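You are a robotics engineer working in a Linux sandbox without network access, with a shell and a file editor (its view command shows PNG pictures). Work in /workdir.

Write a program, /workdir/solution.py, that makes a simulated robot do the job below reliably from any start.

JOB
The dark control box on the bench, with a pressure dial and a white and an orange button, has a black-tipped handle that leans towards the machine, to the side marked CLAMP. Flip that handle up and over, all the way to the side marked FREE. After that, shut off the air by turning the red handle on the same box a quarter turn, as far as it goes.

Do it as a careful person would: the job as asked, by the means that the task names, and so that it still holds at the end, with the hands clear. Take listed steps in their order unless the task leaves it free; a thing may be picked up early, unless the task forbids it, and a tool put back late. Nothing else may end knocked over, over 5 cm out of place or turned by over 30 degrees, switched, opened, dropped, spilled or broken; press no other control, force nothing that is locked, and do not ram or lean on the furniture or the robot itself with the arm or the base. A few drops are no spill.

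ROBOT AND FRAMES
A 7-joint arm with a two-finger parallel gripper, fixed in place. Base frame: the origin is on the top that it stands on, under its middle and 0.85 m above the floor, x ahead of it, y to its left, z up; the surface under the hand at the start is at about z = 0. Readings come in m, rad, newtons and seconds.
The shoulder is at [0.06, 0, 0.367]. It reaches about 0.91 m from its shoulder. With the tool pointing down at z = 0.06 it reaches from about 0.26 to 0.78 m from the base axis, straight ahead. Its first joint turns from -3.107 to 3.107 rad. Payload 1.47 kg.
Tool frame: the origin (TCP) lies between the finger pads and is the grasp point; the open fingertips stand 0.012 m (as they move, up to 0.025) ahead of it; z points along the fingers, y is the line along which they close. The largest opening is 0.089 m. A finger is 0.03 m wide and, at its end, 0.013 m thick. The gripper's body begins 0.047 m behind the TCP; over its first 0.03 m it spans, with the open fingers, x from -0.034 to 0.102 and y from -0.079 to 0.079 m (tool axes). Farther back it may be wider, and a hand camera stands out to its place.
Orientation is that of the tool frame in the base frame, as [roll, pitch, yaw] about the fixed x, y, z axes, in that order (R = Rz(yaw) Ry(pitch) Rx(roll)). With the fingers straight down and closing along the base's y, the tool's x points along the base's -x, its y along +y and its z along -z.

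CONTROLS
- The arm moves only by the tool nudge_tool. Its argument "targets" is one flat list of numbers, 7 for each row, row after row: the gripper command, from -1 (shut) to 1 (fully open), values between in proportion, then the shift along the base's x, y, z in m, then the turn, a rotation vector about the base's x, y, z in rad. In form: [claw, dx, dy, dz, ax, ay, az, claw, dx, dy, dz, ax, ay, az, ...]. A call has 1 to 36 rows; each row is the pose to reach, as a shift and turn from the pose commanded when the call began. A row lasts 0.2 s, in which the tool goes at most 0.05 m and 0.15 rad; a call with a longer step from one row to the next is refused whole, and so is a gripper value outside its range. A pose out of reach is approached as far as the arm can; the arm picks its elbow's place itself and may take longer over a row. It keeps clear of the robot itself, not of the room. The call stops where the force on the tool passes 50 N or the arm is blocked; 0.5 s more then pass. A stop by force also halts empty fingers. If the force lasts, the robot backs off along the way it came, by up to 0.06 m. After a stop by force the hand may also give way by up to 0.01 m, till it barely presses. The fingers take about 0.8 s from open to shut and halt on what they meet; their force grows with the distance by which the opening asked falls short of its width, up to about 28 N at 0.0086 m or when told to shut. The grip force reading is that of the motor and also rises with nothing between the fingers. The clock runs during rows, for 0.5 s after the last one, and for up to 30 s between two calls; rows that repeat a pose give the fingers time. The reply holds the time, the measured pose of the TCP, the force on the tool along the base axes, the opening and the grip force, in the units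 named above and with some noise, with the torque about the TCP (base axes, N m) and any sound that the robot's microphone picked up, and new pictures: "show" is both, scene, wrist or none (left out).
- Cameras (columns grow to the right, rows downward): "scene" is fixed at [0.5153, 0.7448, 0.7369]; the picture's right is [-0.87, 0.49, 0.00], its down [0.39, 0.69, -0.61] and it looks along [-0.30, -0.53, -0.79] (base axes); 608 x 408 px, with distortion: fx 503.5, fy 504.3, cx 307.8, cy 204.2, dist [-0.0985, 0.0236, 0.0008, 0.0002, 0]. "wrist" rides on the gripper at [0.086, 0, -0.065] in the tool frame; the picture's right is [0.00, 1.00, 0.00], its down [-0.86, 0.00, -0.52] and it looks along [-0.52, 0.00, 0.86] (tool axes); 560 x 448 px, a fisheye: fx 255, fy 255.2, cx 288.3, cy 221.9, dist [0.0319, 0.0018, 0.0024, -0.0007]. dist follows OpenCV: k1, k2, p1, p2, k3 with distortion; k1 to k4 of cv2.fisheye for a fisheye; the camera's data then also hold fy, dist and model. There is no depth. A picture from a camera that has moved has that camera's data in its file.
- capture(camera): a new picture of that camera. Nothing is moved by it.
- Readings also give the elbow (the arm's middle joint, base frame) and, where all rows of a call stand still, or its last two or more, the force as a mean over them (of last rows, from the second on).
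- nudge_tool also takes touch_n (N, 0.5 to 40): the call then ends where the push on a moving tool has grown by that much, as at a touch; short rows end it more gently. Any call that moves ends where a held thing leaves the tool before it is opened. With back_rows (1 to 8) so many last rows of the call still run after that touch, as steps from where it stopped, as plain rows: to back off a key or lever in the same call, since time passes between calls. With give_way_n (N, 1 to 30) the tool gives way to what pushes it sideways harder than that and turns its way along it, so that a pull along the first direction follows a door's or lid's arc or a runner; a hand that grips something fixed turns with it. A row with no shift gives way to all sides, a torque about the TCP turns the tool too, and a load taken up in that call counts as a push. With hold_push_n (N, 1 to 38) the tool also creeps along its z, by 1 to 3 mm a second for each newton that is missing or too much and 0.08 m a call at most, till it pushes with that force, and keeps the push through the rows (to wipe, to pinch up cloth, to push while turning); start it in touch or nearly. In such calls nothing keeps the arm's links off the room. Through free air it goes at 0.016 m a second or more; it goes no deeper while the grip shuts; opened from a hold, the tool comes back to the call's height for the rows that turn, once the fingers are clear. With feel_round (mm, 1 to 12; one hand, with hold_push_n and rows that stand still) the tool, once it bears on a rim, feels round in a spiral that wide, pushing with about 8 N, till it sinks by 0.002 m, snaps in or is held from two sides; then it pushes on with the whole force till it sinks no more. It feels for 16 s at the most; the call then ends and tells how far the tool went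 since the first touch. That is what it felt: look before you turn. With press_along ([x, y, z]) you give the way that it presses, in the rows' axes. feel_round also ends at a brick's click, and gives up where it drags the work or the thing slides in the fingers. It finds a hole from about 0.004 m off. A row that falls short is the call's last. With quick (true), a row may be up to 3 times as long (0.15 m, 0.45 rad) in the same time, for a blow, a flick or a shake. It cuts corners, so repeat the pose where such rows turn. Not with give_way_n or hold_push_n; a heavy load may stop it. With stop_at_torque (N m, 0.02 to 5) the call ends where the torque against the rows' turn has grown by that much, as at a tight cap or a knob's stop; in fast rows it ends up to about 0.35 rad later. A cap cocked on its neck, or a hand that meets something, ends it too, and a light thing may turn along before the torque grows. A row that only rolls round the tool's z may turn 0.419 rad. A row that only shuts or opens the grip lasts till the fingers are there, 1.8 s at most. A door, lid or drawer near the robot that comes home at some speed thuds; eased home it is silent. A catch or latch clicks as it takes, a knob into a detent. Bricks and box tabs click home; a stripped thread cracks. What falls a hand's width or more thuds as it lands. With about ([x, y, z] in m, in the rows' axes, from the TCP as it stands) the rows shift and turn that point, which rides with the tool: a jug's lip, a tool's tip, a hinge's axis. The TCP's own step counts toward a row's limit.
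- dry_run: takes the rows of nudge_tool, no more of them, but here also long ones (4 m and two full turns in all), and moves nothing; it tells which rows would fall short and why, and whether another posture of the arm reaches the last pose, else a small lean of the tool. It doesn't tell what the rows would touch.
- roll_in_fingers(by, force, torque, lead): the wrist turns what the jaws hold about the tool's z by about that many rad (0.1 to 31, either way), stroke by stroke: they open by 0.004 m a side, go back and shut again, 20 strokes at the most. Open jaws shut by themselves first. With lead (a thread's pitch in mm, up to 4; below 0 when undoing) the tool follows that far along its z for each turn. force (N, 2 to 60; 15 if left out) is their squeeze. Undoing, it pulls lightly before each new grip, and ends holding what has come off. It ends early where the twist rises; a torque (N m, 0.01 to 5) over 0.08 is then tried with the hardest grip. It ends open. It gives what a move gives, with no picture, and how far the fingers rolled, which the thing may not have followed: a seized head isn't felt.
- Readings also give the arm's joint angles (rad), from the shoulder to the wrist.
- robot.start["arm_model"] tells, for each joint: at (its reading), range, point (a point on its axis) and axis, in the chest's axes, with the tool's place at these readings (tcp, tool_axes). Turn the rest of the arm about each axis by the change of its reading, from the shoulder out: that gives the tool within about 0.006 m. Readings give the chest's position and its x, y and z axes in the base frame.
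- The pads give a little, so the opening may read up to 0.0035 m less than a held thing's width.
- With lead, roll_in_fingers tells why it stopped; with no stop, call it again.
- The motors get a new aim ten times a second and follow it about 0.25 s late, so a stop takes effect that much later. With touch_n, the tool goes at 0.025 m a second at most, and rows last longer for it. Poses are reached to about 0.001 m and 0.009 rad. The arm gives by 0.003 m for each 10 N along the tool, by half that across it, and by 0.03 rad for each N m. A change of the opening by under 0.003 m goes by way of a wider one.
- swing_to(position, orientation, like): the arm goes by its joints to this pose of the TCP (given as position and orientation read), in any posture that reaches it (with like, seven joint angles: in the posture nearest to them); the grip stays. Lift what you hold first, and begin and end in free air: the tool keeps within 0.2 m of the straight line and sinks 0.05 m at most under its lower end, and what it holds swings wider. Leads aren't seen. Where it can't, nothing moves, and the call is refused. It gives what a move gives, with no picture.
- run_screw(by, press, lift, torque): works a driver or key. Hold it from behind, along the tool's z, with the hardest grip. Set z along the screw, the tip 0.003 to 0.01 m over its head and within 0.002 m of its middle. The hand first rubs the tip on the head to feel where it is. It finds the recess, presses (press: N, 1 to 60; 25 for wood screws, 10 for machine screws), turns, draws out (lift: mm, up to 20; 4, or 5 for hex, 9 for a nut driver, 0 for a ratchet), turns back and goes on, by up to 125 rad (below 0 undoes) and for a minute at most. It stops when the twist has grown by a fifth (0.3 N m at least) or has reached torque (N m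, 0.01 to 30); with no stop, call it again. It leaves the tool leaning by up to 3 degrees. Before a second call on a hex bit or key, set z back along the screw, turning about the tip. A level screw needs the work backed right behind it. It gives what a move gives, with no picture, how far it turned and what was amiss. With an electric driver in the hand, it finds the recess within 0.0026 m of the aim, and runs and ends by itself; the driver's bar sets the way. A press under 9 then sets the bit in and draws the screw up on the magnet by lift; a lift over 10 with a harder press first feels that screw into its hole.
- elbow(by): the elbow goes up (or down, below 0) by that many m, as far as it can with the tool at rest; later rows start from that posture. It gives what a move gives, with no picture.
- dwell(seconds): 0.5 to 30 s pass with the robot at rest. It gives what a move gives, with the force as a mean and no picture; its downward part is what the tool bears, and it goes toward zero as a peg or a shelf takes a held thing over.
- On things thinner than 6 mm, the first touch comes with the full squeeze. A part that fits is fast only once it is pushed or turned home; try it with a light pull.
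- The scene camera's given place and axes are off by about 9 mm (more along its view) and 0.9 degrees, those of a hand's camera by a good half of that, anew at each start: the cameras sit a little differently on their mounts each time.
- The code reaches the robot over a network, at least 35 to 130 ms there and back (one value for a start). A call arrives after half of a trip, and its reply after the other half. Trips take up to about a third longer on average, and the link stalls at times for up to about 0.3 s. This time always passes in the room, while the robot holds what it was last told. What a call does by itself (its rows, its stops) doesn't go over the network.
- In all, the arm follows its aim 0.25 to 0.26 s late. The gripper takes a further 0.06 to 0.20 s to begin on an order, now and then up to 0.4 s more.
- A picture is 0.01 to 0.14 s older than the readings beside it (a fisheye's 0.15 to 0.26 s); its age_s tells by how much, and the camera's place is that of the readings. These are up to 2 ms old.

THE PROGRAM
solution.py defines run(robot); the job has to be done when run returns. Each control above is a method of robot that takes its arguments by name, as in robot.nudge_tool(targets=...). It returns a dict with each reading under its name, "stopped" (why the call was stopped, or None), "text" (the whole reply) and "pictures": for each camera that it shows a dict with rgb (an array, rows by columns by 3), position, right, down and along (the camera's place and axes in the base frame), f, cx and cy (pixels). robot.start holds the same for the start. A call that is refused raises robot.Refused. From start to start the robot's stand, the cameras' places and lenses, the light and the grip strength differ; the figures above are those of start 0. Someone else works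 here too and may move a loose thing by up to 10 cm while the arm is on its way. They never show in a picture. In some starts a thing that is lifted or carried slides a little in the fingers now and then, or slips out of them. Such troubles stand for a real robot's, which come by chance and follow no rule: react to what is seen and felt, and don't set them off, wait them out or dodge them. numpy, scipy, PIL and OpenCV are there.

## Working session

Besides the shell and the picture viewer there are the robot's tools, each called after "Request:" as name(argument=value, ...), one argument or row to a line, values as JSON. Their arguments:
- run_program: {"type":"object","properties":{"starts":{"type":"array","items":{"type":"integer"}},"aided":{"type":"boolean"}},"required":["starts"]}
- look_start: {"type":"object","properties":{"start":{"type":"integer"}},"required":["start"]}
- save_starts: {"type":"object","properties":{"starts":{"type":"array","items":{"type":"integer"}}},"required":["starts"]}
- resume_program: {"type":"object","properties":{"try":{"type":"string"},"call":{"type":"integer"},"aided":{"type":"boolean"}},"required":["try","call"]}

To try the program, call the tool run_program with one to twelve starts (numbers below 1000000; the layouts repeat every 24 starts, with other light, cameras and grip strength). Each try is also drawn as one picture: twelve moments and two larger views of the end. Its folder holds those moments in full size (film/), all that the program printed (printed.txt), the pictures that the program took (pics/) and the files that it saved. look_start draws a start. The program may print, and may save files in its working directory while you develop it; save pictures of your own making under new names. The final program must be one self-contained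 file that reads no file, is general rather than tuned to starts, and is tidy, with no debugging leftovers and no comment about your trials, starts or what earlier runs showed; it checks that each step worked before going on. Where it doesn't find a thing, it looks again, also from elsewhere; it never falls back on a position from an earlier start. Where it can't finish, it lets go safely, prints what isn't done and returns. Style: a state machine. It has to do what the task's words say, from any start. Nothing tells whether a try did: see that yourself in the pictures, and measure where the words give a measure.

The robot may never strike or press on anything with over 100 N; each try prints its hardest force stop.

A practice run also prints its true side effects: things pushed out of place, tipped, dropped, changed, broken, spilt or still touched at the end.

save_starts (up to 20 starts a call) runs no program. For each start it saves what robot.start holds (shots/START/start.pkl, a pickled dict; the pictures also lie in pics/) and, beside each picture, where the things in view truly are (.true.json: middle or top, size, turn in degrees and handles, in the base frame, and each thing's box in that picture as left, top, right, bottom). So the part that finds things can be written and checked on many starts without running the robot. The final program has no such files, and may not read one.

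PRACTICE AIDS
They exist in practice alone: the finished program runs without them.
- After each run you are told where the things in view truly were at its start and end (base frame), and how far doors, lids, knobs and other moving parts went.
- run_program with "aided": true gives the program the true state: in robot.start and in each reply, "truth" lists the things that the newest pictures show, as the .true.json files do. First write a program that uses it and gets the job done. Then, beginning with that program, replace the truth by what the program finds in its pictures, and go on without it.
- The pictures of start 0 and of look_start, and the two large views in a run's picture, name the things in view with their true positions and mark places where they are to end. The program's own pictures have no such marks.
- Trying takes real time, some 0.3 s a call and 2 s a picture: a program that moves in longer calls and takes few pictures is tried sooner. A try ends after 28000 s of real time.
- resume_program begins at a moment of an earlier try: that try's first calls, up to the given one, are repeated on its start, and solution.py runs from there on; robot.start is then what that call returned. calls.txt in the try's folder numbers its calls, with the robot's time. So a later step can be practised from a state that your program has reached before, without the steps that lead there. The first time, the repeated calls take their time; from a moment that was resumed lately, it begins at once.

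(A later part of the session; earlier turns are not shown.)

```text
start 309: the program ran to its end; ended at 72 s after 36 calls; force stops 0; side effects: none; picture: runs/013_start309/film.png
truly, at the start (base frame, m): clamp lever middle [0.502, 0.463, 0.075], turned to 60.0 degrees (shut 0.0, open 60.0); air valve middle [0.265, 0.475, 0.075], turned to 90.0 degrees (shut 0.0, open 90.0); gauge lift lever middle [0.108, 0.395, 0.192], turned to -0.0 degrees (shut 0.0, open 55.0); height comparator middle [0.06, 0.445, 0.125], turned -90.0 degrees; rejected bracket middle [0.165, 0.355, 0.018], turned -82.0 degrees; gauge block middle [0.065, 0.295, 0.015], turned 0.0 degrees; drilled bracket middle [0.156, 0.238, 0.022], turned -2.0 degrees; load tilt button middle [0.33, 0.465, 0.053], slid to -0.0 (shut 0.0, open 0.004); gauge block middle [0.01, 0.295, 0.02], turned 0.0 degrees; finished parts tray middle [0.22, 0.2, 0.012], turned -90.0 degrees; drilled bracket middle [0.156, 0.16, 0.022], turned 3.0 degrees; level button middle [0.388, 0.465, 0.053], slid to -0.0 (shut 0.0, open 0.004); undrilled bracket middle [0.388, 0.24, 0.022], turned -4.0 degrees; sponge middle [-0.08, 0.225, 0.016]; rubber stamp middle [-0.15, 0.34, 0.039], turned 0.0 degrees; undrilled bracket middle [0.388, 0.159, 0.022], turned 3.0 degrees
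truly, at the end (base frame, m): clamp lever middle [0.472, 0.463, 0.075], turned to -0.0 degrees (shut 0.0, open 60.0); air valve middle [0.265, 0.475, 0.075], turned to 0.0 degrees (shut 0.0, open 90.0); level button middle [0.388, 0.465, 0.053], slid to -0.0 (shut 0.0, open 0.004); load tilt button middle [0.33, 0.465, 0.053], slid to -0.0 (shut 0.0, open 0.004); undrilled bracket middle [0.388, 0.24, 0.022], turned -4.0 degrees; gauge lift lever middle [0.108, 0.395, 0.192], turned to -0.0 degrees (shut 0.0, open 55.0); undrilled bracket middle [0.45, 0.238, 0.022], turned 1.0 degrees; undrilled bracket middle [0.512, 0.239, 0.022], turned -3.0 degrees; rejected bracket middle [0.165, 0.355, 0.018], turned -82.0 degrees; blank parts tray middle [0.45, 0.2, 0.012], turned -90.0 degrees; undrilled bracket middle [0.388, 0.159, 0.022], turned 3.0 degrees; undrilled bracket middle [0.45, 0.16, 0.022], turned -1.0 degrees; finished parts tray middle [0.22, 0.2, 0.012], turned -90.0 degrees; first gripper left jaw middle [0.625, 0.316, 0.013], slid to 0.0 (shut 0.0, open 0.005); gauge plunger middle [0.06, 0.42, 0.104], slid to -0.0 (shut 0.0, open 0.025); drilled bracket middle [0.156, 0.238, 0.022], turned -2.0 degrees
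truly, parts that move: clamp lever turns from 0 (shut) to 60 (open) degrees: 60 at the start, -0 to 60 on the way, -0 at the end; air valve turns from 0 (shut) to 90 (open) degrees: 90 at the start, -0 to 90 on the way, 0 at the end; gauge lift lever turns from 0 (shut) to 55 (open) degrees: -0 at the start, -0 to -0 on the way, -0 at the end; load tilt button slides from 0 (shut) to 4 (open) mm: -0 at the start, -0 to -0 on the way, -0 at the end; level button slides from 0 (shut) to 4 (open) mm: -0 at the start, -0 to -0 on the way, -0 at the end; first gripper left jaw slides from 0 (shut) to 5 (open) mm: 0 at the start, 0 to 0 on the way, 0 at the end; first gripper right jaw slides from 0 (shut) to 5 (open) mm: 0 at the start, 0 to 0 on the way, 0 at the end; gauge plunger slides from 0 (shut) to 25 (open) mm: -0 at the start, -0 to -0 on the way, -0 at the end
Box measured: red handle at [0.2646 0.4741 0.0759], lever's hub at [0.4866 0.4899 0.0679].
The black-tipped lever is 59.8 degrees from its goal.
The black-tipped lever is 0.0 degrees from its goal.
The red handle is 90.3 degrees from its goal.
The red handle is -0.2 degrees from its goal.
The black-tipped lever is 0.0 degrees from its goal.
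The red handle is 0.0 degrees from its goal.
Done: the lever is at FREE and the air is shut off.

start 310: the program ran to its end; ended at 73 s after 38 calls; force stops 0; side effects: none; picture: runs/013_start310/film.png
truly, at the start (base frame, m): clamp lever middle [0.502, 0.463, 0.075], turned to 60.0 degrees (shut 0.0, open 60.0); air valve middle [0.265, 0.475, 0.075], turned to 90.0 degrees (shut 0.0, open 90.0); undrilled bracket middle [0.45, 0.16, 0.022], turned -1.0 degrees; undrilled bracket middle [0.512, 0.158, 0.022], turned 4.0 degrees; undrilled bracket middle [0.388, 0.159, 0.022], turned 3.0 degrees; blank parts tray middle [0.45, 0.2, 0.012], turned -90.0 degrees; second gripper left jaw middle [0.625, 0.124, 0.013], slid to 0.0 (shut 0.0, open 0.005); undrilled bracket middle [0.45, 0.238, 0.022], turned 1.0 degrees; undrilled bracket middle [0.512, 0.239, 0.022], turned -3.0 degrees; second gripper right jaw middle [0.655, 0.124, 0.013], slid to 0.0 (shut 0.0, open 0.005); undrilled bracket middle [0.388, 0.24, 0.022], turned -4.0 degrees; double gripper middle [0.626, 0.22, 0.023], turned -90.0 degrees; undrilled bracket middle [0.735, 0.14, 0.018], turned -72.0 degrees; finished parts tray middle [0.22, 0.2, 0.012], turned -90.0 degrees
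truly, at the end (base frame, m): clamp lever middle [0.472, 0.463, 0.075], turned to -0.0 degrees (shut 0.0, open 60.0); air valve middle [0.265, 0.475, 0.075], turned to 0.0 degrees (shut 0.0, open 90.0); pressure gauge needle middle [0.352, 0.509, 0.085], turned to -119.4 degrees (shut -121.0, open 121.0); level button middle [0.388, 0.465, 0.053], slid to -0.0 (shut 0.0, open 0.004); load tilt button middle [0.33, 0.465, 0.053], slid to -0.0 (shut 0.0, open 0.004); undrilled bracket middle [0.388, 0.24, 0.022], turned -4.0 degrees; gauge lift lever middle [0.108, 0.395, 0.192], turned to -0.0 degrees (shut 0.0, open 55.0); undrilled bracket middle [0.45, 0.238, 0.022], turned 1.0 degrees; undrilled bracket middle [0.512, 0.239, 0.022], turned -3.0 degrees; rejected bracket middle [0.165, 0.355, 0.018], turned -82.0 degrees; blank parts tray middle [0.45, 0.2, 0.012], turned -90.0 degrees; undrilled bracket middle [0.388, 0.159, 0.022], turned 3.0 degrees; undrilled bracket middle [0.45, 0.16, 0.022], turned -1.0 degrees; finished parts tray middle [0.22, 0.2, 0.012], turned -90.0 degrees; gauge plunger middle [0.06, 0.42, 0.104], slid to -0.0 (shut 0.0, open 0.025); first gripper left jaw middle [0.625, 0.316, 0.013], slid to 0.0 (shut 0.0, open 0.005)
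truly, parts that move: clamp lever turns from 0 (shut) to 60 (open) degrees: 60 at the start, -0 to 60 on the way, -0 at the end; air valve turns from 0 (shut) to 90 (open) degrees: 90 at the start, 0 to 90 on the way, 0 at the end; second gripper left jaw slides from 0 (shut) to 5 (open) mm: 0 at the start, 0 to 0 on the way, 0 at the end; second gripper right jaw slides from 0 (shut) to 5 (open) mm: 0 at the start, 0 to 0 on the way, 0 at the end; pressure gauge needle turns from -121 (shut) to 121 (open) degrees: 24 at the start, -119.4 to 24 on the way, -119.4 at the end; level button slides from 0 (shut) to 4 (open) mm: -0 at the start, -0 to -0 on the way, -0 at the end; load tilt button slides from 0 (shut) to 4 (open) mm: -0 at the start, -0 to -0 on the way, -0 at the end; gauge lift lever turns from 0 (shut) to 55 (open) degrees: -0 at the start, -0 to -0 on the way, -0 at the end
Box measured: red handle at [0.2652 0.4751 0.0755], lever's hub at [0.4872 0.4905 0.0675].
The black-tipped lever is 60.0 degrees from its goal.
The black-tipped lever is -0.3 degrees from its goal.
The red handle is 89.8 degrees from its goal.
The red handle is 0.3 degrees from its goal.
The black-tipped lever is -0.5 degrees from its goal.
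The red handle is 0.0 degrees from its goal.
Done: the lever is at FREE and the air is shut off.

start 311: the program ran to its end; ended at 75 s after 38 calls; force stops 0; side effects: none; picture: runs/013_start311/film.png
truly, at the start (base frame, m): clamp lever middle [0.502, 0.464, 0.075], turned to 60.0 degrees (shut 0.0, open 60.0); air valve middle [0.265, 0.475, 0.075], turned to 90.0 degrees (shut 0.0, open 90.0); undrilled bracket middle [0.512, 0.158, 0.022], turned 4.0 degrees; undrilled bracket middle [0.45, 0.16, 0.022], turned -1.0 degrees; undrilled bracket middle [0.512, 0.239, 0.022], turned -3.0 degrees; second gripper left jaw middle [0.625, 0.124, 0.013], slid to 0.0 (shut 0.0, open 0.005); blank parts tray middle [0.45, 0.2, 0.012], turned -90.0 degrees; undrilled bracket middle [0.45, 0.238, 0.022], turned 1.0 degrees; undrilled bracket middle [0.388, 0.159, 0.022], turned 3.0 degrees; double gripper middle [0.625, 0.22, 0.023], turned -90.0 degrees; second gripper right jaw middle [0.655, 0.124, 0.013], slid to 0.0 (shut 0.0, open 0.005); undrilled bracket middle [0.388, 0.24, 0.022], turned -4.0 degrees; first gripper left jaw middle [0.625, 0.316, 0.013], slid to 0.0 (shut 0.0, open 0.005); undrilled bracket middle [0.735, 0.14, 0.018], turned -72.0 degrees; first gripper right jaw middle [0.655, 0.316, 0.013], slid to 0.0 (shut 0.0, open 0.005); finished parts tray middle [0.22, 0.2, 0.012], turned -90.0 degrees
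truly, at the end (base frame, m): clamp lever middle [0.472, 0.464, 0.075], turned to -0.0 degrees (shut 0.0, open 60.0); air valve middle [0.265, 0.475, 0.075], turned to -0.0 degrees (shut 0.0, open 90.0); pressure gauge needle middle [0.352, 0.509, 0.085], turned to -119.4 degrees (shut -121.0, open 121.0); level button middle [0.388, 0.465, 0.053], slid to -0.0 (shut 0.0, open 0.004); load tilt button middle [0.33, 0.465, 0.053], slid to -0.0 (shut 0.0, open 0.004); undrilled bracket middle [0.388, 0.24, 0.022], turned -4.0 degrees; gauge lift lever middle [0.108, 0.395, 0.192], turned to -0.0 degrees (shut 0.0, open 55.0); undrilled bracket middle [0.45, 0.238, 0.022], turned 1.0 degrees; undrilled bracket middle [0.512, 0.239, 0.022], turned -3.0 degrees; rejected bracket middle [0.165, 0.355, 0.018], turned -82.0 degrees; blank parts tray middle [0.45, 0.2, 0.012], turned -90.0 degrees; undrilled bracket middle [0.388, 0.159, 0.022], turned 3.0 degrees; undrilled bracket middle [0.45, 0.16, 0.022], turned -1.0 degrees; finished parts tray middle [0.22, 0.2, 0.012], turned -90.0 degrees; gauge plunger middle [0.06, 0.42, 0.104], slid to -0.0 (shut 0.0, open 0.025); first gripper left jaw middle [0.625, 0.316, 0.013], slid to 0.0 (shut 0.0, open 0.005)
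truly, parts that move: clamp lever turns from 0 (shut) to 60 (open) degrees: 60 at the start, -0 to 60 on the way, -0 at the end; air valve turns from 0 (shut) to 90 (open) degrees: 90 at the start, 0 to 90 on the way, -0 at the end; second gripper left jaw slides from 0 (shut) to 5 (open) mm: 0 at the start, 0 to 0 on the way, 0 at the end; second gripper right jaw slides from 0 (shut) to 5 (open) mm: 0 at the start, 0 to 0 on the way, 0 at the end; first gripper left jaw slides from 0 (shut) to 5 (open) mm: 0 at the start, 0 to 0 on the way, 0 at the end; first gripper right jaw slides from 0 (shut) to 5 (open) mm: 0 at the start, 0 to 0 on the way, 0 at the end; level button slides from 0 (shut) to 4 (open) mm: -0 at the start, -0 to -0 on the way, -0 at the end; load tilt button slides from 0 (shut) to 4 (open) mm: -0 at the start, -0 to -0 on the way, -0 at the end
Box measured: red handle at [0.2647 0.4754 0.0763], lever's hub at [0.4867 0.4902 0.0683].
The black-tipped lever is 60.0 degrees from its goal.
The black-tipped lever is -0.3 degrees from its goal.
The red handle is 89.8 degrees from its goal.
The red handle is -0.2 degrees from its goal.
The black-tipped lever is -0.3 degrees from its goal.
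The red handle is 0.0 degrees from its goal.
Done: the lever is at FREE and the air is shut off.
```

```bash
cd /workdir && cmp solution.py runs/013_start311/solution.py && echo same; python3 - <<'E'
import glob,cv2,numpy as np
T=[]
for d in sorted(glob.glob('runs/013_start*')):
    im=cv2.imread(sorted(glob.glob(d+'/pics/*_wrist.png'))[-1])[10:195,110:470].copy()
    cv2.putText(im,d[-3:],(3,180),0,0.5,(0,0,255),2); T.append(im)
cv2.imwrite('/tmp/ends.png',np.vstack([np.hstack(T[i:i+3]) for i in range(0,12,3)]))
E
```

```text
same
```

View /tmp/ends.png

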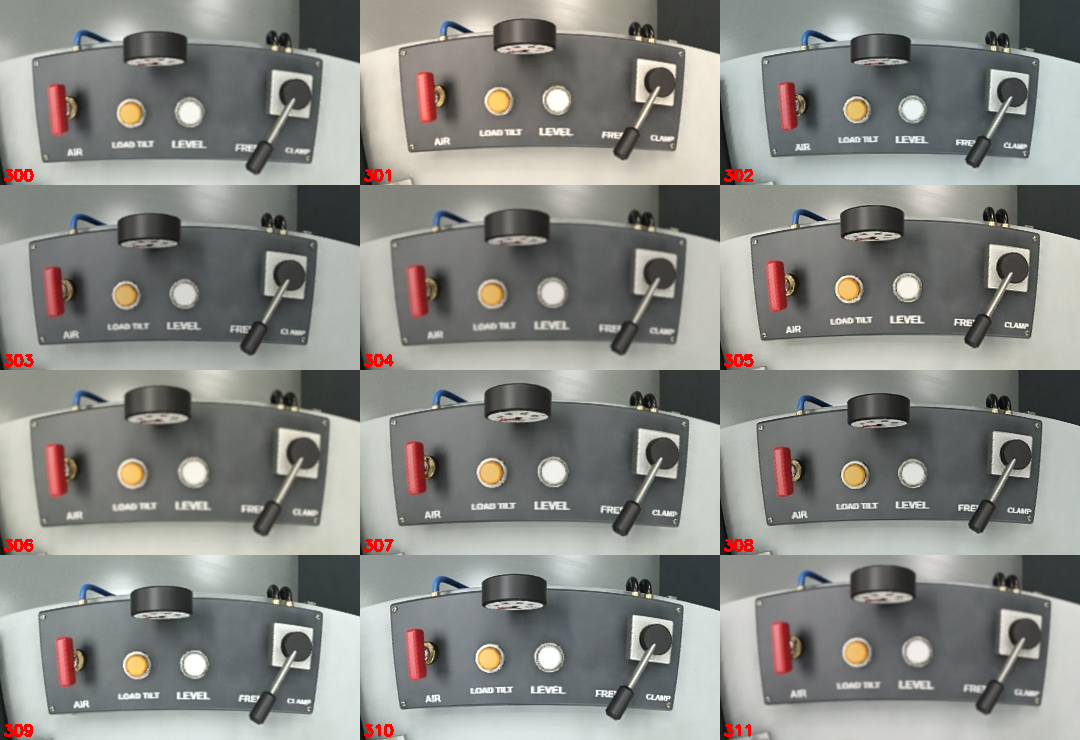

